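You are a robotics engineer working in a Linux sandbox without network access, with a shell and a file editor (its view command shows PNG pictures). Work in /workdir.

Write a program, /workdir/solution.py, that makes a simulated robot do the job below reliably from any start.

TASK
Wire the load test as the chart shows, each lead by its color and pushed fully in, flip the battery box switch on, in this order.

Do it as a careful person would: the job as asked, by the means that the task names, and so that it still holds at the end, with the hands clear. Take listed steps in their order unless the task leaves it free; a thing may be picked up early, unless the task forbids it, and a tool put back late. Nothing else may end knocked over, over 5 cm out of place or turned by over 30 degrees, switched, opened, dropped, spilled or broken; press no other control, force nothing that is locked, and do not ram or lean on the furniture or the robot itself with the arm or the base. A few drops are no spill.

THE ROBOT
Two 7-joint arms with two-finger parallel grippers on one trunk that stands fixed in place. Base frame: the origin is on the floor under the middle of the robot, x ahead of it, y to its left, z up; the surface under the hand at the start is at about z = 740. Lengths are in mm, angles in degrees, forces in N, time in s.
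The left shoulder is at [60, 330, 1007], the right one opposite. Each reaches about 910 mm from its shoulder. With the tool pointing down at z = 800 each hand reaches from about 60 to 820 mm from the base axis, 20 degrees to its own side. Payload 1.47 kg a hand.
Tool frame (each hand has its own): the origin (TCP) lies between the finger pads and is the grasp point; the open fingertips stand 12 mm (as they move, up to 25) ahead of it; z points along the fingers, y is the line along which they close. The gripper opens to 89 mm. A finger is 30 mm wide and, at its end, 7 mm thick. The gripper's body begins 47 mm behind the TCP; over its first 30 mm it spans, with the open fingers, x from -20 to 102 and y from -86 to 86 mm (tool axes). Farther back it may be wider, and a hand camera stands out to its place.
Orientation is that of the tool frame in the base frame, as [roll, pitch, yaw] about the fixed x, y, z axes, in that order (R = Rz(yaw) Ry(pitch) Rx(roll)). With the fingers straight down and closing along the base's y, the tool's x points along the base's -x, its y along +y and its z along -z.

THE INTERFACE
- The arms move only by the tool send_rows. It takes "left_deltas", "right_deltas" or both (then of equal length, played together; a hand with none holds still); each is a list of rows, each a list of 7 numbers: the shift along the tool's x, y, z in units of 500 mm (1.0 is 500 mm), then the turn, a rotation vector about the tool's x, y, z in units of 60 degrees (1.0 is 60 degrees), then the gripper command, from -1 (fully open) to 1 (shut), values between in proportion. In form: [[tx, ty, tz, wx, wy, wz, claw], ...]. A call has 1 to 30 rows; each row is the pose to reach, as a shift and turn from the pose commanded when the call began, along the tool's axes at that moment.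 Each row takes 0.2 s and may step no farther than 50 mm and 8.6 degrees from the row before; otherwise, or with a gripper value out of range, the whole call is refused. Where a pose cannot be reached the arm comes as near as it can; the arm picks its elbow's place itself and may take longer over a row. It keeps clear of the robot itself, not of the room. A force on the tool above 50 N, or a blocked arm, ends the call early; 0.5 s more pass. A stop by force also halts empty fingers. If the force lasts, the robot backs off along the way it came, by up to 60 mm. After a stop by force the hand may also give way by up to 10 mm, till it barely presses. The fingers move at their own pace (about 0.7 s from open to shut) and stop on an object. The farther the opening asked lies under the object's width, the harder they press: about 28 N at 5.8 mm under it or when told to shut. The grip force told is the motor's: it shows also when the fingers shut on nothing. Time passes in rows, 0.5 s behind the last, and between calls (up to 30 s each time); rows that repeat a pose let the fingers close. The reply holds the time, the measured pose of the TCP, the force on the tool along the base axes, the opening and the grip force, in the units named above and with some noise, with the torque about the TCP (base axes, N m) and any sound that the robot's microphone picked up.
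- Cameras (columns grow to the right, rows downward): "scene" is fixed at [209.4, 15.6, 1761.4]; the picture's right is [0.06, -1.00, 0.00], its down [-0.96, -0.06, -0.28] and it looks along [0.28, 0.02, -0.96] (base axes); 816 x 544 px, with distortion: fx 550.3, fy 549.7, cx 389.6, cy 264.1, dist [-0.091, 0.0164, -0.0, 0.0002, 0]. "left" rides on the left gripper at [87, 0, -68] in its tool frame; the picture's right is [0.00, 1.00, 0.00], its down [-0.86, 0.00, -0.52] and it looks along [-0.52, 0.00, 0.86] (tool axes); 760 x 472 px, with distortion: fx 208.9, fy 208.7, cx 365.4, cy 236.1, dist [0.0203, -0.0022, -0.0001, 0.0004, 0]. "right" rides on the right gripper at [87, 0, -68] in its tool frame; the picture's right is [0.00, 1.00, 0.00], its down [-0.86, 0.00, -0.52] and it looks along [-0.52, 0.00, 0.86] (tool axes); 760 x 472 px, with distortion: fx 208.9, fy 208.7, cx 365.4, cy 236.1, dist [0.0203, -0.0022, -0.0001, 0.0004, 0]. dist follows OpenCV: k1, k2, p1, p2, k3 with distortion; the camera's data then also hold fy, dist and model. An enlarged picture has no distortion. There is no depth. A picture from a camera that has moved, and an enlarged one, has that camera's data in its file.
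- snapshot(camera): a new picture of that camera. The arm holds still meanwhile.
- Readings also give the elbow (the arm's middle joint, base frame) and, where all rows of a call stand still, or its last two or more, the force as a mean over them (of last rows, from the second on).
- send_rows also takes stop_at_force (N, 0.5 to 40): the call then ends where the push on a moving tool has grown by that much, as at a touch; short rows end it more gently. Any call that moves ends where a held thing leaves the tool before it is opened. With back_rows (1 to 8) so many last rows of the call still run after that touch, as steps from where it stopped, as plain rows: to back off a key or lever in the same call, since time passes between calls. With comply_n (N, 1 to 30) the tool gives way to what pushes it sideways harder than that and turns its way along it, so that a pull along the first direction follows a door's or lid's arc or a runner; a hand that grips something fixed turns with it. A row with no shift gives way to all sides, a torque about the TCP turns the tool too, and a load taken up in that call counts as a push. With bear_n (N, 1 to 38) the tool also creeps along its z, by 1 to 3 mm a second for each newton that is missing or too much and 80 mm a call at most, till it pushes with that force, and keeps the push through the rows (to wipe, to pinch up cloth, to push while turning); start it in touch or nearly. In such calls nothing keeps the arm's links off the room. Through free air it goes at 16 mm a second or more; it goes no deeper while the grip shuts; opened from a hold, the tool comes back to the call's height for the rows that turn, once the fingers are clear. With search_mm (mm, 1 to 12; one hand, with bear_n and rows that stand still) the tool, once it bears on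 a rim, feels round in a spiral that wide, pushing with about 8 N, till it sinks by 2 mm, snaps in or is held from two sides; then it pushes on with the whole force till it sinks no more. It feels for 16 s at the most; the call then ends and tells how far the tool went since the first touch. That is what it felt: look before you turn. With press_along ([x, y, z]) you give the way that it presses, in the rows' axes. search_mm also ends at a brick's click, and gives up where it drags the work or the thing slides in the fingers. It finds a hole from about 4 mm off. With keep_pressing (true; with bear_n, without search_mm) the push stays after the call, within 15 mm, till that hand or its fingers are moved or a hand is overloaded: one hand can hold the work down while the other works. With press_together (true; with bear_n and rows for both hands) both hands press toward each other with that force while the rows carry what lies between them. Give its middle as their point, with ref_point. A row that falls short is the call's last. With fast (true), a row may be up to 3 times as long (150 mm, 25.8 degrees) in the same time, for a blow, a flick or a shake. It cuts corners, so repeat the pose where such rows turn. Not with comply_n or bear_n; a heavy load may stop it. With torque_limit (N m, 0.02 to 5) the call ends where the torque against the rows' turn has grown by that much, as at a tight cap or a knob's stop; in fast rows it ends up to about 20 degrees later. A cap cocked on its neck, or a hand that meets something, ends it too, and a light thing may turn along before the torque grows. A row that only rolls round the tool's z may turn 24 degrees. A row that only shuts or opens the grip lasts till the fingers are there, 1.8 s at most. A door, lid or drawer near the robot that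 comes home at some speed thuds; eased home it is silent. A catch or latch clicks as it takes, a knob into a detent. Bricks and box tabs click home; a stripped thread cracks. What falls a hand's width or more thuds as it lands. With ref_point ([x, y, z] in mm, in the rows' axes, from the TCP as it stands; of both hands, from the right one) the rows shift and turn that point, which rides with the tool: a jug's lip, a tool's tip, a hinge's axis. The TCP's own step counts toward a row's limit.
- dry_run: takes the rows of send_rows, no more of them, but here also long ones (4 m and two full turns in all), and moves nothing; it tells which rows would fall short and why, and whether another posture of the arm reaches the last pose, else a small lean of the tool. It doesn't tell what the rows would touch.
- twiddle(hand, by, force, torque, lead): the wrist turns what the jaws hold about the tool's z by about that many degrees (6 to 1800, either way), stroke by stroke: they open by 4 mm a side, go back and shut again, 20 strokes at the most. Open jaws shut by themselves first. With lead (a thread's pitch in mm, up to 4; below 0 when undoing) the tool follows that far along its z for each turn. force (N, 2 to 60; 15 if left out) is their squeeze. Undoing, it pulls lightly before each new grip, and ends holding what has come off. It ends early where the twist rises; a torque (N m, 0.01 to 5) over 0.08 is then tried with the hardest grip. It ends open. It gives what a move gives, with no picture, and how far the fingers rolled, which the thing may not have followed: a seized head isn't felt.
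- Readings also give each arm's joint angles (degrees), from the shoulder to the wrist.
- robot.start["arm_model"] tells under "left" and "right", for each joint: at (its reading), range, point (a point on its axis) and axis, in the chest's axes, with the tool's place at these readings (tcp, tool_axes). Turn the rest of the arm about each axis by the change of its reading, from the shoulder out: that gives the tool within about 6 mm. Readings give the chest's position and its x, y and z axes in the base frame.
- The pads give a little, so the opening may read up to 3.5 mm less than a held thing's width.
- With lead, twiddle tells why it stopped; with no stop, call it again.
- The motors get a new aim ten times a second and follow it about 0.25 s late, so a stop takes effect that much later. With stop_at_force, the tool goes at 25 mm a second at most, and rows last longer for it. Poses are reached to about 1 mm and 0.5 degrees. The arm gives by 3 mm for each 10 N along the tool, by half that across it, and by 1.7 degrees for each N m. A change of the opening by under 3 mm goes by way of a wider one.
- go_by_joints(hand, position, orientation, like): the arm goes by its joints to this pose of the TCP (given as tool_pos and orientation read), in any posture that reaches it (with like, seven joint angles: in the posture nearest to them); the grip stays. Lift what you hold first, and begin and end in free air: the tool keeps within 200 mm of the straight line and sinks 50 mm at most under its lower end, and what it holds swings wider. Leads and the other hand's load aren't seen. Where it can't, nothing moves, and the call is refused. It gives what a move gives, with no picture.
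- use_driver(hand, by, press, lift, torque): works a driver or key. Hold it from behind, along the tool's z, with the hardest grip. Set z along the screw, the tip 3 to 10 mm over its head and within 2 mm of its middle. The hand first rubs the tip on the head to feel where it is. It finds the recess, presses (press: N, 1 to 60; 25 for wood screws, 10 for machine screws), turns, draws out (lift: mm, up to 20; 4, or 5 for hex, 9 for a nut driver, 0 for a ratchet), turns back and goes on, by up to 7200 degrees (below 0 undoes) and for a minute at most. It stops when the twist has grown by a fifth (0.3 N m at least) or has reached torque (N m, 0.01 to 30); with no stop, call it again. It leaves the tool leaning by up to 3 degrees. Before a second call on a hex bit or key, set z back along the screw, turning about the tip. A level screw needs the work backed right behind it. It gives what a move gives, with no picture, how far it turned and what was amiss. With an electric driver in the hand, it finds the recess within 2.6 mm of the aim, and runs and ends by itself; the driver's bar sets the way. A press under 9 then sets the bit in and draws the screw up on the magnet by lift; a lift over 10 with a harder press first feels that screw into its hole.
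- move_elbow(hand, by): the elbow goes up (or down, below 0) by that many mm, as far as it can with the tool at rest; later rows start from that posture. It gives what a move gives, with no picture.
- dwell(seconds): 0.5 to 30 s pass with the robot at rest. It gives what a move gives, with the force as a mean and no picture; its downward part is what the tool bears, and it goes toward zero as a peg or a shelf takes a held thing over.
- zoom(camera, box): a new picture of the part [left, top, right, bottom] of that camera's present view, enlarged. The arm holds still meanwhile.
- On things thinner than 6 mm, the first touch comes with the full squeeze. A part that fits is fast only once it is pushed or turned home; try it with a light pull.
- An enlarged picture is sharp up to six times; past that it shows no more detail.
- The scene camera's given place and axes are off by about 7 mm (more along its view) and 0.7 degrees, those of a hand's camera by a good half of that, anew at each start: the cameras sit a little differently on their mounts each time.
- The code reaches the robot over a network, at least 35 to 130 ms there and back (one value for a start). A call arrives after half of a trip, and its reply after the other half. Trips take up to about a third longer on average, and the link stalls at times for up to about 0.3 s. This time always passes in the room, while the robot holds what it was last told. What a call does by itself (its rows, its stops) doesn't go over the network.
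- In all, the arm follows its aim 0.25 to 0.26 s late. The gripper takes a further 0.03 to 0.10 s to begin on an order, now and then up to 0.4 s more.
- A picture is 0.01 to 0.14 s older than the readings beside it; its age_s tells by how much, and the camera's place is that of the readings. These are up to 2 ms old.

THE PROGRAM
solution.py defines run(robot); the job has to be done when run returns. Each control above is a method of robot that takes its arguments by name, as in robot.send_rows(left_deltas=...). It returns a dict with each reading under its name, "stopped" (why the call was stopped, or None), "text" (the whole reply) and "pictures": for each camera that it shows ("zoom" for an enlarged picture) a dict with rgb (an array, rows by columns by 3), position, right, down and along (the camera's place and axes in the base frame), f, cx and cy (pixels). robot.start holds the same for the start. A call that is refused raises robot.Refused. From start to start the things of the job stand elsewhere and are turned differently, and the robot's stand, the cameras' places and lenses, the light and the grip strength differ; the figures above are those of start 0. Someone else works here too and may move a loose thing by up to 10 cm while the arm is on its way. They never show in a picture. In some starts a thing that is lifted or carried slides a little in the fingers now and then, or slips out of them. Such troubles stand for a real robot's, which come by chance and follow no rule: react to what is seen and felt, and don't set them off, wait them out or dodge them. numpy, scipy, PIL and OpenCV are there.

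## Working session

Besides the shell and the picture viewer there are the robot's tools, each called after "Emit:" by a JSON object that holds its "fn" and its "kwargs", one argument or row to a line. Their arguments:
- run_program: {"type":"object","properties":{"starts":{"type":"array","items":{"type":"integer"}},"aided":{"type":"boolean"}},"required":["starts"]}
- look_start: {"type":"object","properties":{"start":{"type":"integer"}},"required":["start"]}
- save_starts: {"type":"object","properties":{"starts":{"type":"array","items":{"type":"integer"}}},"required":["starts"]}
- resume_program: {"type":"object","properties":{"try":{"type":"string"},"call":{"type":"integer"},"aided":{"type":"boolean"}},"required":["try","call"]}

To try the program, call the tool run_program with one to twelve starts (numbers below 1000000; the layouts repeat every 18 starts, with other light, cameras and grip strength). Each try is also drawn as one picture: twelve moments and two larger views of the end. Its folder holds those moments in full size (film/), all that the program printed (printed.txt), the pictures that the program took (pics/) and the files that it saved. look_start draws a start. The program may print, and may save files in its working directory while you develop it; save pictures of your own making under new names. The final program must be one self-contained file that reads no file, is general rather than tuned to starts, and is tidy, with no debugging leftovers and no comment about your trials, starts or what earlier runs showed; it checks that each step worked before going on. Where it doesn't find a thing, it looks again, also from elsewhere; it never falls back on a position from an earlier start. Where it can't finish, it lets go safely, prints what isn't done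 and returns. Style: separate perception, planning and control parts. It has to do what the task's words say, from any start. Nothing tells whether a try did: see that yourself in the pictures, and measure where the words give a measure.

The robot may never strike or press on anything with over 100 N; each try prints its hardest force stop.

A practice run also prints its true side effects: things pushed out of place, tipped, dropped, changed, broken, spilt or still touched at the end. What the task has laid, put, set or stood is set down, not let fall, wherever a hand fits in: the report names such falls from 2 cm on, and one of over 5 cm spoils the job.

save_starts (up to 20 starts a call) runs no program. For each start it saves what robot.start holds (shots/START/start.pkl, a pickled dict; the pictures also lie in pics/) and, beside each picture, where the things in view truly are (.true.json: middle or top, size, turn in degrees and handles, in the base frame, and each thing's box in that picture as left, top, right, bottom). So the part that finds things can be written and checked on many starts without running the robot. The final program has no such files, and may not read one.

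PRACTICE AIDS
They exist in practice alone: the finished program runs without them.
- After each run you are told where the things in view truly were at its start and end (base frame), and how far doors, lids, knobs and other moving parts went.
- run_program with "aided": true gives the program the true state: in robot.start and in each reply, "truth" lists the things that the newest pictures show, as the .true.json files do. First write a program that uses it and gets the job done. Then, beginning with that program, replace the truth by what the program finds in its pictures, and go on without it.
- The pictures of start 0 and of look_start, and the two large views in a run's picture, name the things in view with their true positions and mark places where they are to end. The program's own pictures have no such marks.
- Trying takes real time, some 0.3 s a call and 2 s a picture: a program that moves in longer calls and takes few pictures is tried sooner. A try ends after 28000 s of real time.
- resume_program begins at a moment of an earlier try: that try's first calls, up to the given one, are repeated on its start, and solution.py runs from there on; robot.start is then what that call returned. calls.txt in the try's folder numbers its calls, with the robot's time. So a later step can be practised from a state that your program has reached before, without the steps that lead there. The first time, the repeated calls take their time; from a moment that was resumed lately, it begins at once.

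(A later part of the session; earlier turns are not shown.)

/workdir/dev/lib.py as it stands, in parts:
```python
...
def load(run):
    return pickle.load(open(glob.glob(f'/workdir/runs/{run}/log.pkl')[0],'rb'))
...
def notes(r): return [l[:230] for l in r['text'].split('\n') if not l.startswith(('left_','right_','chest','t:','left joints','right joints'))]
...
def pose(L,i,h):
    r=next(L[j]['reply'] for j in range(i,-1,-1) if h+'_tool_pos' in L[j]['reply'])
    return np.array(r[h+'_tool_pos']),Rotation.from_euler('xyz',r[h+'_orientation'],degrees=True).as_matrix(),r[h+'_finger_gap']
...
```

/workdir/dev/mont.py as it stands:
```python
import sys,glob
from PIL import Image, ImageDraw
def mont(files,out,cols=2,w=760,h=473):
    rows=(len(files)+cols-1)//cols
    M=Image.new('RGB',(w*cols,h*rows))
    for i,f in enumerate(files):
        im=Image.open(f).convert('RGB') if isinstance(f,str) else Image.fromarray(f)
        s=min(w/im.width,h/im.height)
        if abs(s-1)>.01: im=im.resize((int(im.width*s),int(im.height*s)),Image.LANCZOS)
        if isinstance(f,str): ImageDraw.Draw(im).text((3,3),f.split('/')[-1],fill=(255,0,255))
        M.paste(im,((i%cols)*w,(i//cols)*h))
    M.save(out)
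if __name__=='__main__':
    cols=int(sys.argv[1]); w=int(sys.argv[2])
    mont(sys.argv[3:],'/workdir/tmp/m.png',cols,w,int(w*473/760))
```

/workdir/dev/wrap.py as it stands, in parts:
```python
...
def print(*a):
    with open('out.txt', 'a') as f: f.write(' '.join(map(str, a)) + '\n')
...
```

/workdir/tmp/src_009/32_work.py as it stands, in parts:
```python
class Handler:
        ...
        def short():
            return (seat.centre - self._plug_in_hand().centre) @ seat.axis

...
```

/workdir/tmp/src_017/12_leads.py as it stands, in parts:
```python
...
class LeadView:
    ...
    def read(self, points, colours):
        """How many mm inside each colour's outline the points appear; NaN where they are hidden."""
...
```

View /workdir/tmp/m.png

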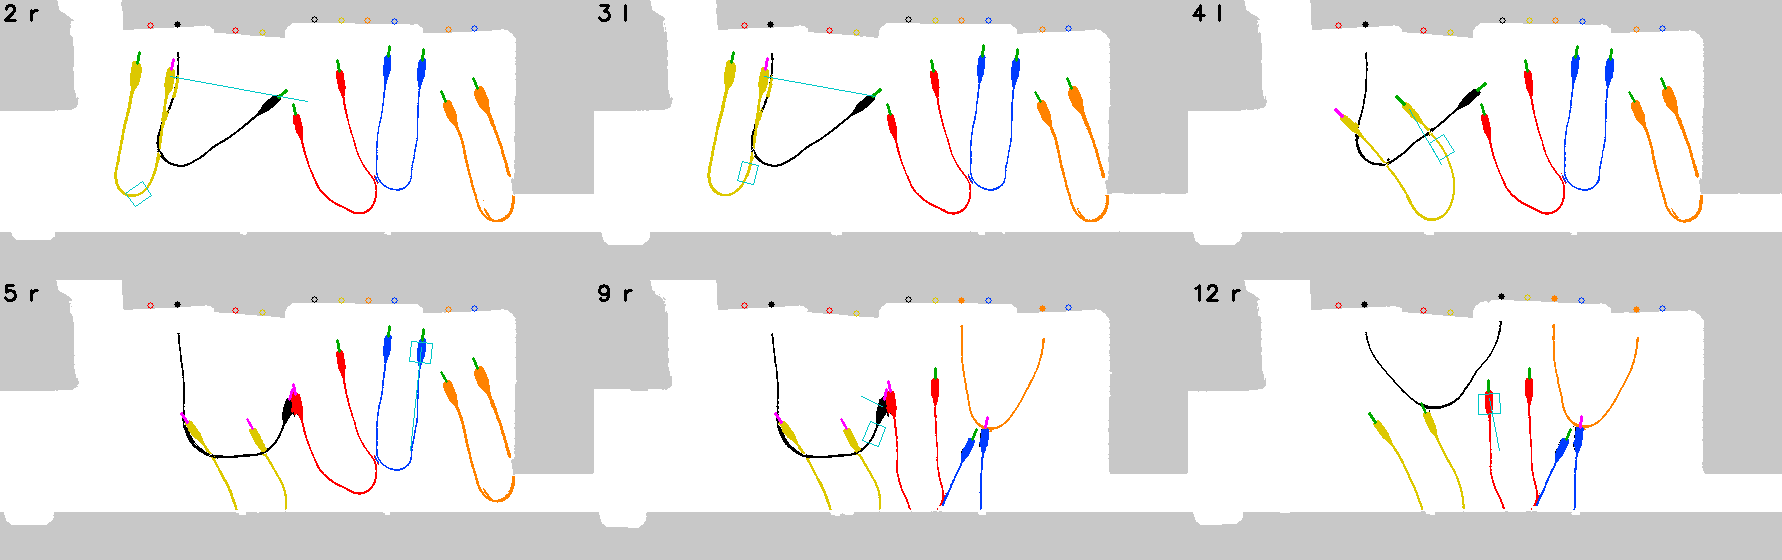

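```bash
cd /workdir && sed -n '/^== 14 /,/^== 16/p' runs/019_start110/out.txt | grep "box\|^==" | cut -c1-100; cat dev/lib.py | head -60; cat > tmp/t.py <<'E'
exec(open('/workdir/dev/lib.py').read())
L=load('019_start110')
for i in range(504,545):
    e=L[i]; r=e['reply']
    if e['call']=='send_rows':
        h='left' if 'left_deltas' in e['kw'] else 'right'
        print(i,h[0],r['t'],r[h+'_tool_pos'],r[h+'_orientation'],r[h+'_wrist_force'],r[h+'_elbow'],(r['stopped'] or '')[:40],[l for l in r['text'].split('\n') if l.startswith('heard')])
E
python tmp/t.py
```

```text
== 14 call 472 t 857.3 [('blue',)] ('right', 'blue', ('load', '-'), -8.0, 18.0, array([ 190., -129.,
   box battery [652.89 237.44 782.  ] 5.7 0.46
   box ammeter [661.3   97.39 782.  ] -1.8 0.55
   box converter [662.04 -55.84 782.  ] -0.6 0.67
   box load [ 642.12 -216.95  782.  ] -7.3 0.59
== 15 call 506 t 920.3 [('blue',)] ('left', 'blue', ('converter', 'OUT-'), -8.0, 18.0, array([198., 
   box battery [652.   284.36 782.  ] -13.1 0.5
   box ammeter [628.84 113.67 782.  ] -10.8 0.28
   box converter [661.8  -52.38 782.  ] -0.6 0.6
   box load [ 642.3  -216.86  782.  ] -7.3 0.59
   box battery [651.75 284.55 782.  ] -13.2 0.49
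   box ammeter [630.18 110.7  782.  ] -13.6 0.63
   box converter [661.79 -52.64 782.  ] -0.6 0.59
   box load [ 642.66 -216.51  782.  ] -7.3 0.59
== 16 call 579 t 1052.3 [] ('left', 'red', ('ammeter', 'IN'), -9.0, 22.0, array([-1., -1.,  0.]), 42
import glob, pickle, sys, os
sys.path.insert(0,'/workdir/dev')
from mont import mont
exec(''.join(open(f).read() for f in sorted(glob.glob('/workdir/src/*.py'))))
np.set_printoptions(precision=2,suppress=True,linewidth=200)
def load(run):
    return pickle.load(open(glob.glob(f'/workdir/runs/{run}/log.pkl')[0],'rb'))
def picture(e,c=None):
    p=dict(e['reply']['pictures'][c] if c else list(e['reply']['pictures'].values())[0]); p['rgb']=cv2.imdecode(p['rgb'],1); return p
def pics(L): return [i for i,e in enumerate(L) if e['call'] in('zoom','snapshot')]
def cal(run): return pickle.load(open(f'/workdir/runs/{run}/cal.pkl','rb'))
def notes(r): return [l[:230] for l in r['text'].split('\n') if not l.startswith(('left_','right_','chest','t:','left joints','right joints'))]
def show(L,a,b,J=False):
    for i in range(a,min(b,len(L))):
        e=L[i]; r=e['reply']; k=e['kw']
        h='left' if 'left_deltas' in k else 'right' if 'right_deltas' in k else k.get('hand')
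        if h: print(i,h[0],r['t'],len(k.get(h+'_deltas',[])),r[h+'_tool_pos'],r[h+'_orientation'],'F',r[h+'_wrist_force'],r[h+'_finger_gap'],r[h+'_joint angles'] if J else '',{a:b for a,b in k.items() if 'deltas' not in a and np.isscalar(b)},notes(r))
        else: print(i,e['call'],k)

import time
COL=dict(red=(255,0,0),black=(0,0,0),yellow=(220,200,0),orange=(255,130,0),blue=(0,60,255))
def body(b): return np.array([b.middle+b.inward*d+b.leftward*s*(BOX_WIDTH[b.name]/2+3)+UP*z for d in(-3,100) for s in(-1,1) for z in(-42,100)])
def pose(L,i,h):
    r=next(L[j]['reply'] for j in range(i,-1,-1) if h+'_tool_pos' in L[j]['reply'])
    return np.array(r[h+'_tool_pos']),Rotation.from_euler('xyz',r[h+'_orientation'],degrees=True).as_matrix(),r[h+'_finger_gap']
def fingers(p,A,gap): return [p+np.array([[x,s*(gap/2+y),z] for x in(-17,17) for y,z in((-1,27),(9,27),(-1,-20),(22,-20))])@A.T for s in(-1,1)]
def tplugs(L,i): return [Plug(t['name'].split()[0],np.array(t['centre']),wrap(t['yaw']-90),90-t['tilt']) for t in L[i]['reply'].get('truth',[]) if 'plug' in t['name']]
def draw(R):
    im=np.full(R.points.shape,255,np.uint8); im[R.room<=0]=200; H=im.copy()
    for c in ['black','red','yellow','orange','blue']:
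        k=R.girth[c]>0; im[k]=COL[c]; H[k]=cv2.applyColorMap(np.uint8(R.height[c]*4),cv2.COLORMAP_JET)[...,::-1][k]
    return [im[::-1,::-1].copy(),H[::-1,::-1].copy()]

def states(run): return pickle.load(open(f'/workdir/runs/{run}/states.pkl','rb'))
def survey_at(L,S):
    I=[i for i in pics(L) if i<S['call']][-NV:]
    boxes={n:Box(n,*b) for n,b in S['boxes'].items()}
    return I,boxes,[LeadView(View(picture(L[i]),S['mounts'][L[i]['kw']['camera']]),[b.bulk for b in boxes.values()]+fingers(*pose(L,i,L[i]['kw']['camera']))) for i in I]
NV=6
def maps(run,ks=None,cols=3):
    F=sorted(glob.glob(f'/workdir/runs/{run}/map*.png')); F=[F[k] for k in ks] if ks else F
    mont([cv2.imread(f)[...,::-1].copy() for f in F],'/workdir/tmp/m.png',cols,594,280)
def rows(L,a,b):
    for i in range(a,b):
        e=L[i]; r=e['reply']; k=e['kw']; h='left' if 'left_deltas' in k else 'right' if 'right_deltas' in k else None
        if h: print(i,h[0],r['t'],r[h+'_tool_pos'],r[h+'_orientation'],'F',r[h+'_wrist_force'],'T',r[h+'_ft_torque'],r[h+'_finger_gap'],'c' if 'comply_n' in k else '',[n[:70] for n in notes(r)] or '')
        else: print(i,e['call'])
def lineup(L,S): return [i for i in pics(L) if i>=S['call']][2]
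def seg(v):
    im=np.full(v.view.rgb.shape,255,np.uint8); im[v.open<.5]=190
    for c in CHART: im[v.inside[c]>0]=COL[c]
    return im
def leadview(L,S,i):
    h=L[i]['kw']['camera']
    return LeadView(View(picture(L[i]),S['mounts'][h]),[Box(n,*b).bulk for n,b in S['boxes'].items()]+fingers(*pose(L,i,h)))
505 r 920.3 [503.7, -384.1, 1020.0] [179.9, 0.1, -179.9] [0.3, 0.2, -0.6] [93.6, -500.8, 1248.3]  []
506 l 928.6 [450.6, -27.4, 837.6] [-180.0, 8.2, -98.0] [-0.4, -0.3, -0.5] [257.4, 287.9, 1227.6]  []
507 l 930.4 [450.7, -26.9, 819.1] [-180.0, 8.2, -98.0] [0.8, -0.4, -0.4] [263.8, 287.2, 1217.3]  []
509 l 933.0 [451.9, -28.7, 776.3] [179.9, 7.7, -97.0] [0.1, -0.4, -0.3] [280.9, 282.5, 1201.3]  []
510 l 935.4 [451.9, -28.6, 767.2] [179.9, 7.7, -96.9] [-0.6, 0.5, 0.3] [282.7, 280.5, 1198.5] stopped in row 9 (left hand): the force  []
511 l 936.2 [452.1, -28.7, 768.1] [179.9, 7.7, -97.0] [-0.9, -0.2, 0.0] [284.2, 278.3, 1196.3]  []
512 l 937.5 [452.1, -28.6, 768.1] [179.9, 7.7, -97.0] [0.0, 0.3, 0.2] [284.2, 278.3, 1196.3]  []
514 l 947.9 [615.6, -116.1, 807.0] [-179.9, 2.5, 179.6] [-0.4, -1.5, -0.2] [317.7, 198.7, 1074.4]  []
515 l 949.1 [615.6, -116.0, 803.9] [-179.9, 2.5, 179.6] [-0.6, 0.2, 0.4] [320.1, 200.7, 1071.9]  []
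517 l 951.2 [623.4, -117.2, 803.9] [179.7, 2.5, 179.1] [-2.5, 0.9, 0.4] [310.7, 188.4, 1058.5]  []
518 l 953.2 [625.6, -119.6, 803.1] [179.5, 1.6, 178.9] [-13.1, 2.3, 3.4] [305.7, 168.2, 1044.7]  []
519 l 961.5 [634.3, -115.8, 807.4] [-178.8, 3.4, 178.0] [-2.8, 1.0, 0.2] [316.7, 187.8, 1061.3] stopped in row 2 (left hand): it sank an []
520 l 962.9 [634.5, -115.6, 807.4] [-178.8, 3.2, 177.8] [-2.8, -0.5, -0.8] [316.3, 188.7, 1061.7]  []
521 l 964.3 [641.3, -116.4, 805.9] [-179.0, 2.6, 177.8] [-12.5, 3.5, 0.8] [302.8, 162.1, 1034.1]  ['heard: snap']
522 l 966.1 [641.4, -116.4, 805.9] [-179.1, 2.6, 178.0] [0.6, -0.3, 0.0] [301.6, 163.0, 1037.2]  []
523 l 968.0 [643.1, -111.9, 863.1] [-178.7, 3.4, 178.1] [0.3, -0.1, 0.0] [294.1, 155.6, 1065.7]  []
524 l 968.8 [643.2, -111.9, 862.6] [-178.7, 3.4, 178.1] [-0.2, -0.3, -0.5] [297.2, 157.6, 1066.8]  []
526 l 973.7 [483.0, 314.9, 1011.3] [-179.8, 5.9, -180.0] [-1.0, 0.2, -0.5] [97.8, 541.2, 1216.0]  []
528 l 976.1 [482.9, 85.3, 1012.5] [-179.8, 5.9, -179.9] [-0.5, 0.2, 0.1] [177.2, 410.8, 1268.7]  []
530 l 978.0 [601.8, 185.9, 981.4] [180.0, -14.8, -179.9] [1.0, 0.7, 0.2] [290.7, 381.6, 1187.3]  []
532 l 980.4 [504.4, 415.0, 1020.8] [179.8, 0.3, 179.8] [1.2, -0.6, -0.6] [85.8, 500.5, 1254.2]  []
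533 r 982.0 [482.6, -283.8, 1012.3] [180.0, 5.9, 180.0] [-0.5, -0.5, 0.3] [85.5, -493.6, 1256.6]  []
535 r 984.4 [481.8, -54.6, 1011.6] [180.0, 5.8, -180.0] [0.3, -0.2, 0.2] [131.7, -322.1, 1296.6]  []
537 r 986.4 [601.8, -154.1, 982.4] [179.8, -15.1, 179.9] [0.6, 0.4, 0.2] [290.2, -348.5, 1193.7]  []
539 r 988.8 [504.1, -383.6, 1020.8] [179.8, 0.3, -179.8] [0.8, 0.4, 0.5] [80.5, -441.2, 1280.9]  []
540 l 997.5 [675.0, 277.7, 962.6] [-180.0, -14.9, 167.1] [0.6, -0.7, -1.1] [329.5, 337.2, 1126.3]  []
542 l 999.0 [674.8, 242.3, 963.4] [-179.9, -15.0, 169.2] [-0.7, 0.6, -0.1] [337.8, 293.7, 1104.5]  []
544 l 1001.0 [653.3, 96.7, 968.5] [-179.9, -4.9, 178.1] [-0.6, -0.1, -1.3] [318.1, 317.5, 1155.3]  []
```

```bash
cd /workdir && cat > tmp/t.py <<'E'
exec(open('/workdir/dev/lib.py').read())
L=load('019_start110')
for i in (506,512,514,517,518,521,523,524,525):
    r=L[i]['reply']; print(i,L[i]['call'],r['left_tool_pos'],r['left_joint angles'],r['stopped'],notes(r))
print(L[0]['reply']['arm_model']['left']['range'])
import collections
for d in sorted(glob.glob('/workdir/runs/01[479]*')):
    L=load(d.split('/')[-1])
    for i,e in enumerate(L[1:],1):
        if e['call'] in('zoom','snapshot'): continue
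        n=[x for x in notes(e['reply']) if not x.startswith(('heard','stopped'))]
        if n and i>3 or e['call']=='go_by_joints' and i>3: print(d[-12:],i,e['call'],[x[:110] for x in n])
E
python tmp/t.py | cut -c1-420
```

```text
506 send_rows [450.6, -27.4, 837.6] [-0.3, 35.6, 53.2, 105.4, -38.7, 63.7, -28.1] None []
512 send_rows [452.1, -28.6, 768.1] [2.9, 43.1, 48.1, 106.1, -45.3, 57.2, -23.1] None []
514 send_rows [615.6, -116.1, 807.0] [18.4, 70.9, 53.0, 48.1, -52.4, 76.8, -124.2] None []
517 send_rows [623.4, -117.2, 803.9] [21.2, 73.2, 52.1, 42.0, -52.3, 78.5, -126.8] None []
518 send_rows [625.6, -119.6, 803.1] [25.0, 76.1, 51.4, 33.6, -51.5, 81.6, -129.9] None []
521 send_rows [641.3, -116.4, 805.9] [26.9, 78.0, 50.1, 27.5, -50.2, 81.4, -134.3] None ['heard: snap']
523 send_rows [643.1, -111.9, 863.1] [34.3, 68.5, 12.6, 28.3, -12.8, 80.3, -141.6] None []
524 send_rows [643.2, -111.9, 862.6] [34.2, 68.6, 12.7, 28.3, -13.0, 80.3, -141.6] None ['left hand out of reach, approached as far as the arm can: row 1 (row 1: the arm is stretched; short by 25.0 mm and 0.0 degrees)']
525 go_by_joints [504.0, 415.4, 1019.9] [-91.9, 49.7, 108.9, 110.1, -46.3, 90.6, -154.6] None []
[[-175.0, 175.0], [-116.0, 118.0], [-175.0, 175.0], [-3.0, 181.0], [-175.0, 175.0], [-95.0, 178.0], [-175.0, 175.0]]
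/014_start73 96 go_by_joints []
/014_start73 156 go_by_joints []
/014_start73 200 go_by_joints []
/014_start73 208 send_rows ['left hand out of reach, approached as far as the arm can: row 6 (row 6: the arm is stretched; short by 15.0 mm']
/014_start73 210 send_rows ['left hand out of reach, approached as far as the arm can: row 1 (row 1: the arm is stretched; short by 32.0 mm']
/014_start73 213 send_rows ['right hand out of reach, approached as far as the arm can: row 9 (row 9: the arm is stretched; short by 16.0 m']
/014_start73 240 send_rows ['left hand out of reach, approached as far as the arm can: row 6 (row 6: the arm is stretched; short by 17.0 mm']
/014_start73 242 send_rows ['left hand out of reach, approached as far as the arm can: row 1 (row 1: the arm is stretched; short by 33.0 mm']
/014_start73 245 send_rows ['right hand out of reach, approached as far as the arm can: row 9 (row 9: the arm is stretched; short by 20.0 m']
/014_start73 268 go_by_joints []
/014_start73 326 send_rows ['right hand out of reach, approached as far as the arm can: row 11 (row 11: joint 1, 3, 7 at its end (1 is at t']
/014_start73 327 go_by_joints []
/014_start73 335 go_by_joints []
/014_start73 421 go_by_joints []
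/014_start73 507 go_by_joints []
/014_start73 586 go_by_joints []
/014_start73 653 go_by_joints []
/014_start73 732 go_by_joints []
/014_start73 773 send_rows ['left hand out of reach, approached as far as the arm can: row 6 (row 6: the arm is stretched; short by 17.0 mm']
/014_start73 775 send_rows ['left hand out of reach, approached as far as the arm can: row 1 (row 1: the arm is stretched; short by 35.0 mm']
/014_start73 778 send_rows ['right hand out of reach, approached as far as the arm can: row 9 (row 9: the arm is stretched; short by 21.0 m']
/014_start73 783 send_rows ['left hand out of reach, approached as far as the arm can: row 8 (row 8: the arm is stretched; short by 12.0 mm']
/014_start74 95 send_rows ['right hand out of reach, approached as far as the arm can: row 5 (row 5: joint 3, 7 at its end (1 is at the sh']
/014_start74 96 go_by_joints []
/014_start74 115 send_rows ['left hand out of reach, approached as far as the arm can: row 4 (row 4: joint 3, 7 at its end (1 is at the sho']
/014_start74 116 go_by_joints []
/014_start74 189 send_rows ['right hand out of reach, approached as far as the arm can: row 5 (row 5: joint 3, 7 at its end (1 is at the sh']
/014_start74 190 go_by_joints []
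/014_start74 249 send_rows ['left hand out of reach, approached as far as the arm can: row 4 (row 4: joint 3, 7 at its end (1 is at the sho']
/014_start74 250 go_by_joints []
/014_start74 257 send_rows ['right hand out of reach, approached as far as the arm can: row 5 (row 5: joint 3, 7 at its end (1 is at the sh']
/014_start74 258 go_by_joints []
/014_start74 284 send_rows ['left hand out of reach, approached as far as the arm can: row 4 (row 4: joint 3, 7 at its end (1 is at the sho']
/014_start74 285 go_by_joints []
/014_start74 320 send_rows ['left hand out of reach, approached as far as the arm can: row 1 (row 1: the arm is stretched; short by 25.0 mm']
/014_start74 323 send_rows ['right hand out of reach, approached as far as the arm can: row 8 (row 8: the arm is stretched; short by 16.0 m']
/014_start74 334 send_rows ['left hand out of reach, approached as far as the arm can: row 5 (row 5: joint 3, 7 at its end (1 is at the sho']
/014_start74 335 go_by_joints []
/014_start74 342 send_rows ['right hand out of reach, approached as far as the arm can: row 5 (row 5: joint 3, 7 at its end (1 is at the sh']
/014_start74 343 go_by_joints []
/014_start74 386 send_rows ['left hand out of reach, approached as far as the arm can: row 1 (row 1: the arm is stretched; short by 23.0 mm']
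/014_start74 389 send_rows ['right hand out of reach, approached as far as the arm can: row 8 (row 8: the arm is stretched; short by 20.0 m']
/014_start74 407 send_rows ['the right tool went since the first touch: [10.3, -1.4, 1.3]']
/014_start74 420 send_rows ['left hand out of reach, approached as far as the arm can: row 4 (row 4: joint 3, 7 at its end (1 is at the sho']
/014_start74 421 go_by_joints []
/014_start74 428 send_rows ['right hand out of reach, approached as far as the arm can: row 5 (row 5: joint 3, 7 at its end (1 is at the sh']
/014_start74 429 go_by_joints []
/014_start74 446 send_rows ['left hand out of reach, approached as far as the arm can: row 2 (row 2: the arm is stretched; short by 35.0 mm']
/014_start74 449 send_rows ['right hand out of reach, approached as far as the arm can: row 8 (row 8: the arm is stretched; short by 22.0 m']
/014_start74 471 send_rows ['right hand out of reach, approached as far as the arm can: row 7 (row 7: joint 1, 3, 7 at its end (1 is at the']
/014_start74 472 go_by_joints []
/014_start74 479 send_rows ['left hand out of reach, approached as far as the arm can: row 4 (row 4: joint 3, 7 at its end (1 is at the sho']
/014_start74 480 go_by_joints []
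/014_start74 501 send_rows ['right hand out of reach, approached as far as the arm can: row 6 (row 6: joint 3, 7 at its end (1 is at the sh']
/014_start74 502 go_by_joints []
/014_start74 505 send_rows ['left hand out of reach, approached as far as the arm can: row 1 (row 1: the arm is stretched; short by 11.0 mm']
/014_start74 508 send_rows ['right hand out of reach, approached as far as the arm can: row 8 (row 8: the arm is stretched; short by 26.0 m']
/014_start74 546 send_rows ['right hand out of reach, approached as far as the arm can: row 5 (row 5: joint 3, 7 at its end (1 is at the sh']
/014_start74 547 go_by_joints []
/014_start74 554 send_rows ['left hand out of reach, approached as far as the arm can: row 4 (row 4: joint 3, 7 at its end (1 is at the sho']
/014_start74 555 go_by_joints []
/014_start74 565 send_rows ['left hand out of reach, approached as far as the arm can: row 1 (row 1: the arm is stretched; short by 11.0 mm']
/014_start74 568 send_rows ['right hand out of reach, approached as far as the arm can: row 8 (row 8: the arm is stretched; short by 20.0 m']
/014_start74 604 send_rows ['right hand out of reach, approached as far as the arm can: row 5 (row 5: joint 3, 7 at its end (1 is at the sh']
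/014_start74 605 go_by_joints []
/014_start74 612 send_rows ['left hand out of reach, approached as far as the arm can: row 4 (row 4: joint 3, 7 at its end (1 is at the sho']
/014_start74 613 go_by_joints []
/014_start74 623 send_rows ['left hand out of reach, approached as far as the arm can: row 1 (row 1: the arm is stretched; short by 11.0 mm']
/014_start74 626 send_rows ['right hand out of reach, approached as far as the arm can: row 8 (row 8: the arm is stretched; short by 21.0 m']
/014_start74 644 send_rows ['right hand out of reach, approached as far as the arm can: row 6 (row 6: joint 3, 7 at its end (1 is at the sh']
/014_start74 645 go_by_joints []
/014_start74 664 send_rows ['left hand out of reach, approached as far as the arm can: row 1 (row 1: the arm is stretched; short by 22.0 mm']
/014_start74 667 send_rows ['right hand out of reach, approached as far as the arm can: row 8 (row 8: the arm is stretched; short by 26.0 m']
/014_start74 685 send_rows ['right hand out of reach, approached as far as the arm can: row 4 (row 4: joint 3, 7 at its end (1 is at the sh']
/014_start74 686 go_by_joints []
/014_start74 705 send_rows ['left hand out of reach, approached as far as the arm can: row 4 (row 4: joint 3, 7 at its end (1 is at the sho']
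/014_start74 706 go_by_joints []
/014_start74 730 send_rows ['left hand out of reach, approached as far as the arm can: row 1 (row 1: the arm is stretched; short by 19.0 mm']
/014_start74 733 send_rows ['right hand out of reach, approached as far as the arm can: row 8 (row 8: the arm is stretched; short by 20.0 m']
/014_start74 756 send_rows ['left hand out of reach, approached as far as the arm can: row 4 (row 4: joint 3, 7 at its end (1 is at the sho']
/014_start74 757 go_by_joints []
/014_start74 764 send_rows ['right hand out of reach, approached as far as the arm can: row 5 (row 5: joint 3, 7 at its end (1 is at the sh']
/014_start74 765 go_by_joints []
/014_start74 782 send_rows ['left hand out of reach, approached as far as the arm can: row 1 (row 1: the arm is stretched; short by 13.0 mm']
/014_start74 785 send_rows ['right hand out of reach, approached as far as the arm can: row 8 (row 8: the arm is stretched; short by 19.0 m']
/014_start74 803 send_rows ['right hand out of reach, approached as far as the arm can: row 5 (row 5: joint 3, 7 at its end (1 is at the sh']
/014_start74 804 go_by_joints []
/014_start74 813 send_rows ['left hand out of reach, approached as far as the arm can: row 4 (row 4: joint 3, 7 at its end (1 is at the sho']
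/014_start74 814 go_by_joints []
/014_start74 824 send_rows ['left hand out of reach, approached as far as the arm can: row 1 (row 1: the arm is stretched; short by 35.0 mm']
/014_start74 827 send_rows ['right hand out of reach, approached as far as the arm can: row 8 (row 8: the arm is stretched; short by 21.0 m']
/014_start74 845 send_rows ['right hand out of reach, approached as far as the arm can: row 6 (row 6: joint 3, 7 at its end (1 is at the sh']
/014_start74 846 go_by_joints []
/014_start76 102 send_rows ['right hand out of reach, approached as far as the arm can: row 4 (row 4: joint 3, 7 at its end (1 is at the sh']
/014_start76 103 go_by_joints []
/014_start76 130 go_by_joints []
/014_start76 163 send_rows ['right hand out of reach, approached as far as the arm can: row 4 (row 4: joint 3, 7 at its end (1 is at the sh']
/014_start76 164 go_by_joints []
/014_start76 184 go_by_joints []
/014_start76 231 send_rows ['right hand out of reach, approached as far as the arm can: row 4 (row 4: joint 3, 7 at its end (1 is at the sh']
/014_start76 232 go_by_joints []
/014_start76 252 go_by_joints []
/014_start76 292 go_by_joints []
/014_start76 299 send_rows ['right hand out of reach, approached as far as the arm can: row 4 (row 4: joint 3, 7 at its end (1 is at the sh']
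/014_start76 300 go_by_joints []
/014_start76 340 send_rows ['the right tool went since the first touch: [10.6, -0.1, 1.2]']
/014_start76 360 send_rows ['right hand out of reach, approached as far as the arm can: row 4 (row 4: joint 3, 7 at its end (1 is at the sh']
/014_start76 361 go_by_joints []
/014_start76 388 go_by_joints []
/014_start76 427 send_rows ['right hand out of reach, approached as far as the arm can: row 4 (row 4: joint 3, 7 at its end (1 is at the sh']
/014_start76 428 go_by_joints []
/014_start76 464 send_rows ['left hand out of reach, approached as far as the arm can: row 3 (row 3: the arm is stretched; short by 11.0 mm']
/014_start78 697 send_rows ['the right tool went since the first touch: [11.1, -1.0, 1.0]']
/014_start78 929 send_rows ['right hand out of reach, approached as far as the arm can: row 2 (row 2: joint 3, 7 at its end (1 is at the sh']
/014_start78 930 go_by_joints []
/014_start78 1245 send_rows ['right hand out of reach, approached as far as the arm can: row 3 (row 3: joint 3, 7 at its end (1 is at the sh']
/014_start78 1246 go_by_joints []
/014_start79 169 send_rows ["left hand out of reach, approached as far as the arm can: row 6 (row 6: the arm would meet the robot's body; s"]
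/014_start79 181 go_by_joints []
/014_start79 196 send_rows ["left hand out of reach, approached as far as the arm can: row 2 (row 2: the arm would meet the robot's body; s"]
/014_start79 199 send_rows ["left hand out of reach, approached as far as the arm can: row 1 (row 1: the arm would meet the robot's body; s"]
/014_start79 222 send_rows ["left hand out of reach, approached as far as the arm can: row 2 (row 2: the arm would meet the robot's body; s"]
/014_start79 225 send_rows ["left hand out of reach, approached as far as the arm can: row 2 (row 2: the arm would meet the robot's body; s"]
/014_start79 248 send_rows ["left hand out of reach, approached as far as the arm can: row 2 (row 2: the arm would meet the robot's body; s"]
/014_start79 251 send_rows ["left hand out of reach, approached as far as the arm can: row 1 (row 1: the arm would meet the robot's body; s"]
/014_start79 303 send_rows ["left hand out of reach, approached as far as the arm can: row 6 (row 6: the arm would meet the robot's body; s"]
/014_start79 322 send_rows ["left hand out of reach, approached as far as the arm can: row 9 (row 9: the arm would meet the robot's body; s"]
/014_start79 329 send_rows ["left hand out of reach, approached as far as the arm can: row 3 (row 3: the arm would meet the robot's body; s"]
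/014_start79 332 send_rows ["left hand out of reach, approached as far as the arm can: row 2 (row 2: the arm would meet the robot's body; s"]
/014_start79 442 send_rows ["left hand out of reach, approached as far as the arm can: row 9 (row 9: the arm would meet the robot's body; s"]
/014_start79 608 send_rows ["left hand out of reach, approached as far as the arm can: row 5 (row 5: the arm would meet the robot's body; s"]
/014_start79 609 send_rows ["left hand out of reach, approached as far as the arm can: row 2 (row 2: the arm would meet the robot's body; s"]
/014_start80 95 send_rows ['left hand out of reach, approached as far as the arm can: row 2 (row 2: joint 4 at its end (1 is at the should']
/014_start80 96 go_by_joints []
/014_start80 127 send_rows ['left hand out of reach, approached as far as the arm can: row 4 (row 4: the arm is stretched; short by 5.0 mm ']
/014_start80 153 send_rows ['left hand out of reach, approached as far as the arm can: row 4 (row 4: the arm is stretched; short by 7.0 mm ']
/014_start80 187 send_rows ['left hand out of reach, approached as far as the arm can: row 2 (row 2: joint 4 at its end (1 is at the should']
/014_start80 188 go_by_joints []
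/014_start80 219 send_rows ['left hand out of reach, approached as far as the arm can: row 4 (row 4: the arm is stretched; short by 5.0 mm ']
/014_start80 252 send_rows ['left hand out of reach, approached as far as the arm can: row 4 (row 4: the arm is stretched; short by 5.0 mm ']
< truncated lines 151-390 >
...art108 218 go_by_joints []
019_start108 225 send_rows ['left hand out of reach, approached as far as the arm can: row 4 (row 4: joint 3, 7 at its end (1 is at the sho']
019_start108 226 go_by_joints []
019_start108 285 send_rows ['left hand out of reach, approached as far as the arm can: row 5 (row 5: joint 3, 7 at its end (1 is at the sho']
019_start108 286 go_by_joints []
019_start108 294 go_by_joints []
019_start108 347 go_by_joints []
019_start108 354 send_rows ['left hand out of reach, approached as far as the arm can: row 5 (row 5: joint 3, 7 at its end (1 is at the sho']
019_start108 355 go_by_joints []
019_start108 396 go_by_joints []
019_start108 422 send_rows ['left hand out of reach, approached as far as the arm can: row 5 (row 5: joint 3, 7 at its end (1 is at the sho']
019_start108 423 go_by_joints []
019_start108 469 send_rows ['right hand out of reach, approached as far as the arm can: row 9 (row 9: the arm is stretched; short by 10.0 m']
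019_start109 95 go_by_joints []
019_start109 126 send_rows ['left hand out of reach, approached as far as the arm can: row 6 (row 6: the arm is stretched; short by 17.0 mm']
019_start109 128 send_rows ['left hand out of reach, approached as far as the arm can: row 1 (row 1: the arm is stretched; short by 23.0 mm']
019_start109 131 send_rows ['right hand out of reach, approached as far as the arm can: row 9 (row 9: the arm is stretched; short by 15.0 m']
019_start109 207 go_by_joints []
019_start109 300 go_by_joints []
019_start109 308 go_by_joints []
019_start109 332 send_rows ['left hand out of reach, approached as far as the arm can: row 6 (row 6: the arm is stretched; short by 16.0 mm']
019_start109 334 send_rows ['left hand out of reach, approached as far as the arm can: row 1 (row 1: the arm is stretched; short by 32.0 mm']
019_start109 337 send_rows ['right hand out of reach, approached as far as the arm can: row 9 (row 9: the arm is stretched; short by 17.0 m']
019_start109 392 go_by_joints []
019_start109 458 send_rows ['right hand out of reach, approached as far as the arm can: row 2 (row 2: joint 3, 7 at its end (1 is at the sh']
019_start109 459 go_by_joints []
019_start109 479 go_by_joints []
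019_start109 547 go_by_joints []
019_start109 562 go_by_joints []
019_start109 615 go_by_joints []
019_start109 649 go_by_joints []
019_start109 683 go_by_joints []
019_start109 710 go_by_joints []
019_start109 718 send_rows ['left hand out of reach, approached as far as the arm can: row 6 (row 6: the arm is stretched; short by 16.0 mm']
019_start109 720 send_rows ['left hand out of reach, approached as far as the arm can: row 1 (row 1: the arm is stretched; short by 35.0 mm']
019_start109 723 send_rows ['right hand out of reach, approached as far as the arm can: row 9 (row 9: the arm is stretched; short by 26.0 m']
019_start109 728 send_rows ['left hand out of reach, approached as far as the arm can: row 8 (row 8: the arm is stretched; short by 10.0 mm']
019_start110 95 send_rows ['right hand out of reach, approached as far as the arm can: row 5 (row 5: joint 3, 7 at its end (1 is at the sh']
019_start110 96 go_by_joints []
019_start110 141 send_rows ['left hand out of reach, approached as far as the arm can: row 4 (row 4: joint 3, 7 at its end (1 is at the sho']
019_start110 142 go_by_joints []
019_start110 181 send_rows ['right hand out of reach, approached as far as the arm can: row 5 (row 5: joint 3, 7 at its end (1 is at the sh']
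019_start110 182 go_by_joints []
019_start110 208 send_rows ['left hand out of reach, approached as far as the arm can: row 4 (row 4: joint 3, 7 at its end (1 is at the sho']
019_start110 209 go_by_joints []
019_start110 268 send_rows ['left hand out of reach, approached as far as the arm can: row 4 (row 4: joint 3, 7 at its end (1 is at the sho']
019_start110 269 go_by_joints []
019_start110 276 send_rows ['right hand out of reach, approached as far as the arm can: row 5 (row 5: joint 3, 7 at its end (1 is at the sh']
019_start110 277 go_by_joints []
019_start110 328 send_rows ['left hand out of reach, approached as far as the arm can: row 4 (row 4: joint 3, 7 at its end (1 is at the sho']
019_start110 329 go_by_joints []
019_start110 361 send_rows ['left hand out of reach, approached as far as the arm can: row 4 (row 4: joint 3, 7 at its end (1 is at the sho']
019_start110 362 go_by_joints []
019_start110 369 send_rows ['right hand out of reach, approached as far as the arm can: row 5 (row 5: joint 3, 7 at its end (1 is at the sh']
019_start110 370 go_by_joints []
019_start110 384 send_rows ['the left tool went since the first touch: [7.6, 2.0, 0.9]']
019_start110 429 send_rows ['left hand out of reach, approached as far as the arm can: row 4 (row 4: joint 3, 7 at its end (1 is at the sho']
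019_start110 430 go_by_joints []
019_start110 437 send_rows ['right hand out of reach, approached as far as the arm can: row 5 (row 5: joint 3, 7 at its end (1 is at the sh']
019_start110 438 go_by_joints []
019_start110 489 send_rows ['right hand out of reach, approached as far as the arm can: row 6 (row 6: joint 1, 3, 7 at its end (1 is at the']
019_start110 490 go_by_joints []
019_start110 497 send_rows ['left hand out of reach, approached as far as the arm can: row 4 (row 4: joint 3, 7 at its end (1 is at the sho']
019_start110 498 go_by_joints []
019_start110 519 send_rows ['the left tool went since the first touch: [8.5, 3.8, 4.3]']
019_start110 524 send_rows ['left hand out of reach, approached as far as the arm can: row 1 (row 1: the arm is stretched; short by 25.0 mm']
019_start110 525 go_by_joints []
019_start110 542 send_rows ['left hand out of reach, approached as far as the arm can: row 2 (row 2: joint 7 at its end (1 is at the should']
019_start110 547 send_rows ['right hand out of reach, approached as far as the arm can: row 8 (row 8: the arm is stretched; short by 23.0 m']
019_start110 567 send_rows ['right hand out of reach, approached as far as the arm can: row 5 (row 5: joint 3, 7 at its end (1 is at the sh']
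019_start110 568 go_by_joints []
019_start110 571 send_rows ['left hand out of reach, approached as far as the arm can: row 4 (row 4: the arm is stretched; short by 43.0 mm']
019_start110 574 send_rows ['right hand out of reach, approached as far as the arm can: row 8 (row 8: the arm is stretched; short by 22.0 m']
019_start110 603 send_rows ['left hand out of reach, approached as far as the arm can: row 4 (row 4: joint 3, 7 at its end (1 is at the sho']
019_start110 604 go_by_joints []
019_start110 611 send_rows ['right hand out of reach, approached as far as the arm can: row 5 (row 5: joint 3, 7 at its end (1 is at the sh']
019_start110 612 go_by_joints []
019_start110 629 send_rows ['left hand out of reach, approached as far as the arm can: row 2 (row 2: joint 7 at its end (1 is at the should']
019_start110 632 send_rows ['right hand out of reach, approached as far as the arm can: row 8 (row 8: the arm is stretched; short by 21.0 m']
019_start110 665 send_rows ['right hand out of reach, approached as far as the arm can: row 5 (row 5: joint 3, 7 at its end (1 is at the sh']
019_start110 666 go_by_joints []
019_start110 669 send_rows ['left hand out of reach, approached as far as the arm can: row 2 (row 2: joint 7 at its end (1 is at the should']
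019_start110 672 send_rows ['right hand out of reach, approached as far as the arm can: row 8 (row 8: the arm is stretched; short by 21.0 m']
019_start110 677 send_rows ['left hand out of reach, approached as far as the arm can: row 9 (row 9: joint 7 at its end (1 is at the should']
019_start111 103 go_by_joints []
019_start112 101 send_rows ['right hand out of reach, approached as far as the arm can: row 4 (row 4: joint 3, 7 at its end (1 is at the sh']
019_start112 102 go_by_joints []
019_start112 128 go_by_joints []
019_start112 161 send_rows ['right hand out of reach, approached as far as the arm can: row 4 (row 4: joint 3, 7 at its end (1 is at the sh']
019_start112 162 go_by_joints []
019_start112 181 go_by_joints []
019_start112 229 send_rows ['right hand out of reach, approached as far as the arm can: row 4 (row 4: joint 3, 7 at its end (1 is at the sh']
019_start112 230 go_by_joints []
019_start112 231 go_by_joints []
019_start112 290 go_by_joints []
019_start112 297 send_rows ['right hand out of reach, approached as far as the arm can: row 4 (row 4: joint 3, 7 at its end (1 is at the sh']
019_start112 298 go_by_joints []
019_start112 357 send_rows ['right hand out of reach, approached as far as the arm can: row 4 (row 4: joint 3, 7 at its end (1 is at the sh']
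019_start112 358 go_by_joints []
019_start112 385 go_by_joints []
019_start112 425 send_rows ['right hand out of reach, approached as far as the arm can: row 4 (row 4: joint 3, 7 at its end (1 is at the sh']
019_start112 426 go_by_joints []
019_start112 462 send_rows ['left hand out of reach, approached as far as the arm can: row 3 (row 3: the arm is stretched; short by 18.0 mm']
019_start112 465 go_by_joints []
019_start113 173 go_by_joints []
019_start113 266 go_by_joints []
019_start113 373 go_by_joints []
019_start113 537 send_rows ['right hand out of reach, approached as far as the arm can: row 9 (row 9: the arm is stretched; short by 5.0 mm']
019_start113 542 go_by_joints []
019_start114 214 go_by_joints []
019_start114 328 send_rows ['the right tool went since the first touch: [10.4, -2.2, 0.7]']
019_start114 349 go_by_joints []
019_start114 376 go_by_joints []
019_start114 519 send_rows ['right hand out of reach, approached as far as the arm can: row 3 (row 3: joint 3, 7 at its end (1 is at the sh']
019_start114 520 go_by_joints []
019_start115 128 go_by_joints []
019_start115 207 send_rows ['the left tool went since the first touch: [9.9, 2.7, 1.9]']
019_start116 34 send_rows ['left hand out of reach, approached as far as the arm can: row 4 (row 4: the arm is stretched; short by 5.0 mm ']
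019_start116 95 go_by_joints []
019_start116 116 send_rows ['the right tool went since the first touch: [5.3, -0.5, 0.2]']
019_start116 156 go_by_joints []
019_start116 189 send_rows ['left hand out of reach, approached as far as the arm can: row 2 (row 2: joint 4 at its end (1 is at the should']
019_start116 190 go_by_joints []
019_start116 224 go_by_joints []
019_start116 284 go_by_joints []
019_start116 315 send_rows ['left hand out of reach, approached as far as the arm can: row 4 (row 4: the arm is stretched; short by 5.0 mm ']
019_start116 448 go_by_joints []
019_start116 479 send_rows ['left hand out of reach, approached as far as the arm can: row 4 (row 4: the arm is stretched; short by 6.0 mm ']
019_start116 515 go_by_joints []
019_start116 620 send_rows ['the right tool went since the first touch: [9.8, -0.2, 0.8]']
019_start116 640 send_rows ['left hand out of reach, approached as far as the arm can: row 5 (row 5: the arm is stretched; short by 15.0 mm']
019_start116 642 send_rows ['left hand out of reach, approached as far as the arm can: row 1 (row 1: the arm is stretched; short by 40.0 mm']
019_start116 645 send_rows ['right hand out of reach, approached as far as the arm can: row 7 (row 7: the arm is stretched; short by 15.0 m']
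019_start116 647 send_rows ['right hand out of reach, approached as far as the arm can: row 1 (row 1: the arm is stretched; short by 43.0 m']
019_start116 650 send_rows ['left hand out of reach, approached as far as the arm can: row 7 (row 7: the arm is stretched; short by 24.0 mm']
019_start117 194 go_by_joints []
019_start117 240 send_rows ['the left tool went since the first touch: [9.8, 1.2, 1.1]']
019_start117 477 send_rows ['left hand out of reach, approached as far as the arm can: row 5 (row 5: the arm is stretched; short by 3.0 mm ']
019_start117 479 send_rows ['left hand out of reach, approached as far as the arm can: row 1 (row 1: the arm is stretched; short by 40.0 mm']
019_start117 482 send_rows ['right hand out of reach, approached as far as the arm can: row 7 (row 7: the arm is stretched; short by 41.0 m']
019_start117 484 send_rows ['right hand out of reach, approached as far as the arm can: row 1 (row 1: the arm is stretched; short by 41.0 m']
019_start117 487 send_rows ['left hand out of reach, approached as far as the arm can: row 7 (row 7: the arm is stretched; short by 12.0 mm']
019_start118 115 go_by_joints []
019_start118 189 go_by_joints []
019_start118 260 go_by_joints []
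019_start118 275 go_by_joints []
019_start118 302 go_by_joints []
019_start118 336 go_by_joints []
019_start118 363 go_by_joints []
019_start118 422 send_rows ['left hand out of reach, approached as far as the arm can: row 2 (row 2: joint 3, 7 at its end (1 is at the sho']
019_start118 423 go_by_joints []
019_start118 431 go_by_joints []
019_start118 524 go_by_joints []
019_start118 525 go_by_joints []
019_start118 596 send_rows ['right hand out of reach, approached as far as the arm can: row 8 (row 8: the arm is stretched; short by 13.0 m']
019_start118 601 go_by_joints []
019_start119 102 go_by_joints []
019_start119 116 send_rows ['the left tool went since the first touch: [10.8, 2.5, 1.3]']
019_start119 189 send_rows ['left hand out of reach, approached as far as the arm can: row 3 (row 3: joint 3, 7 at its end (1 is at the sho']
019_start119 190 go_by_joints []
019_start119 198 go_by_joints []
019_start119 285 send_rows ['left hand out of reach, approached as far as the arm can: row 9 (row 9: joint 7 at its end (1 is at the should']
019_start119 286 go_by_joints []
019_start119 301 go_by_joints []
019_start119 315 send_rows ['the right tool went since the first touch: [9.5, -2.3, 1.1]']
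019_start119 328 send_rows ['left hand out of reach, approached as far as the arm can: row 3 (row 3: joint 3, 7 at its end (1 is at the sho']
019_start119 329 go_by_joints []
019_start119 369 go_by_joints []
019_start119 388 send_rows ['left hand out of reach, approached as far as the arm can: row 3 (row 3: joint 3, 7 at its end (1 is at the sho']
019_start119 389 go_by_joints []
019_start119 397 go_by_joints []
019_start119 444 send_rows ['the left tool went since the first touch: [10.2, 3.2, 1.1]']
019_start119 457 send_rows ['left hand out of reach, approached as far as the arm can: row 3 (row 3: joint 3, 7 at its end (1 is at the sho']
019_start119 458 go_by_joints []
019_start119 466 go_by_joints []
019_start119 469 send_rows ['left hand out of reach, approached as far as the arm can: row 3 (row 3: the arm is stretched; short by 22.0 mm']
019_start119 472 send_rows ['right hand out of reach, approached as far as the arm can: row 8 (row 8: the arm is stretched; short by 40.0 m']
019_start119 474 send_rows ['right hand out of reach, approached as far as the arm can: row 1 (row 1: the arm is stretched; short by 10.0 m']
019_start119 477 send_rows ['left hand out of reach, approached as far as the arm can: row 9 (row 9: the arm is stretched; short by 8.0 mm ']
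```

```bash
cd /workdir && cat > dev/short.py <<'E'
# where rows fall short, and how low joint moves begin or end: short.py runglob
exec(open('/workdir/dev/lib.py').read())
import re,collections
C=collections.Counter(); low=[]; Z=[]
for d in sorted(glob.glob('/workdir/runs/'+sys.argv[1])):
    n=d.split('start')[-1]; L=load(d.split('/')[-1])
    for i,e in enumerate(L[1:],1):
        r=e['reply']
        if e['call']=='go_by_joints':
            h=e['kw']['hand']; a,b=pose(L,i-1,h)[0],pose(L,i,h)[0]; Z.append((round(a[2]-740),round(b[2]-740),n,i))
        elif e['call']=='send_rows' and 'out of reach' in r['text']:
            h='left' if 'left_deltas' in e['kw'] else 'right'; why=re.search(r'\(row \d+: ([^;(]*)',r['text']).group(1); z=r[h+'_tool_pos'][2]-740
            nxt=L[i+1]['call'] if i+1<len(L) else 'end'; C[why.strip()[:32],nxt]+=1
            if z<185: low.append((n,i,h[0],round(z),why[:22],nxt))
print(dict(C)); print(low); print(len(Z),sorted(Z)[:14],sorted(z[1] for z in Z)[:5])
E
python dev/short.py '01[79]*'; grep -n "bulk" -A6 src/11_boxes.py | head -12; python - <<'E'
import json,glob
for s in (0,3,8):
    for f in glob.glob(f'/workdir/shots/{s}/pics/*scene*.true.json'): print([t['name'] for t in (lambda j:j if isinstance(j,list) else j.get('things',[]))(json.load(open(f))) if 'plug' not in t['name'] and 'lead' not in t['name']])
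E
```

```text
{('the arm is stretched', 'zoom'): 58, ('joint 3, 7 at its end', 'go_by_joints'): 70, ('joint 1, 3, 7 at its end', 'go_by_joints'): 2, ('the arm is stretched', 'go_by_joints'): 1, ('joint 7 at its end', 'zoom'): 4, ('joint 4 at its end', 'go_by_joints'): 1, ('joint 7 at its end', 'go_by_joints'): 1}
[('110', 524, 'l', 123, 'the arm is stretched', 'go_by_joints')]
210 [(123, 280, '110', 525), (228, 279, '96', 544), (230, 280, '107', 408), (234, 280, '119', 286), (235, 280, '92', 467), (240, 280, '110', 490), (241, 280, '92', 331), (241, 281, '114', 520), (243, 280, '118', 423), (245, 280, '109', 459), (247, 280, '119', 458), (248, 280, '116', 190), (249, 279, '119', 190), (250, 281, '119', 389)] [207, 207, 207, 207, 207]
32:    def bulk(self):
33-        """The corners of a block that holds the box."""
34-        half = BOX_WIDTH[self.name] / 2 + 4
35-        return np.array([self.middle + self.inward * depth + self.leftward * side + UP * rise
36-                         for depth in (-4, 100) for side in (-half, half) for rise in (-SOCKET_HEIGHT, 90)])
37-
38-    def neighbour(self, name):
['battery box switch']
['battery box switch']
['battery box switch']
```

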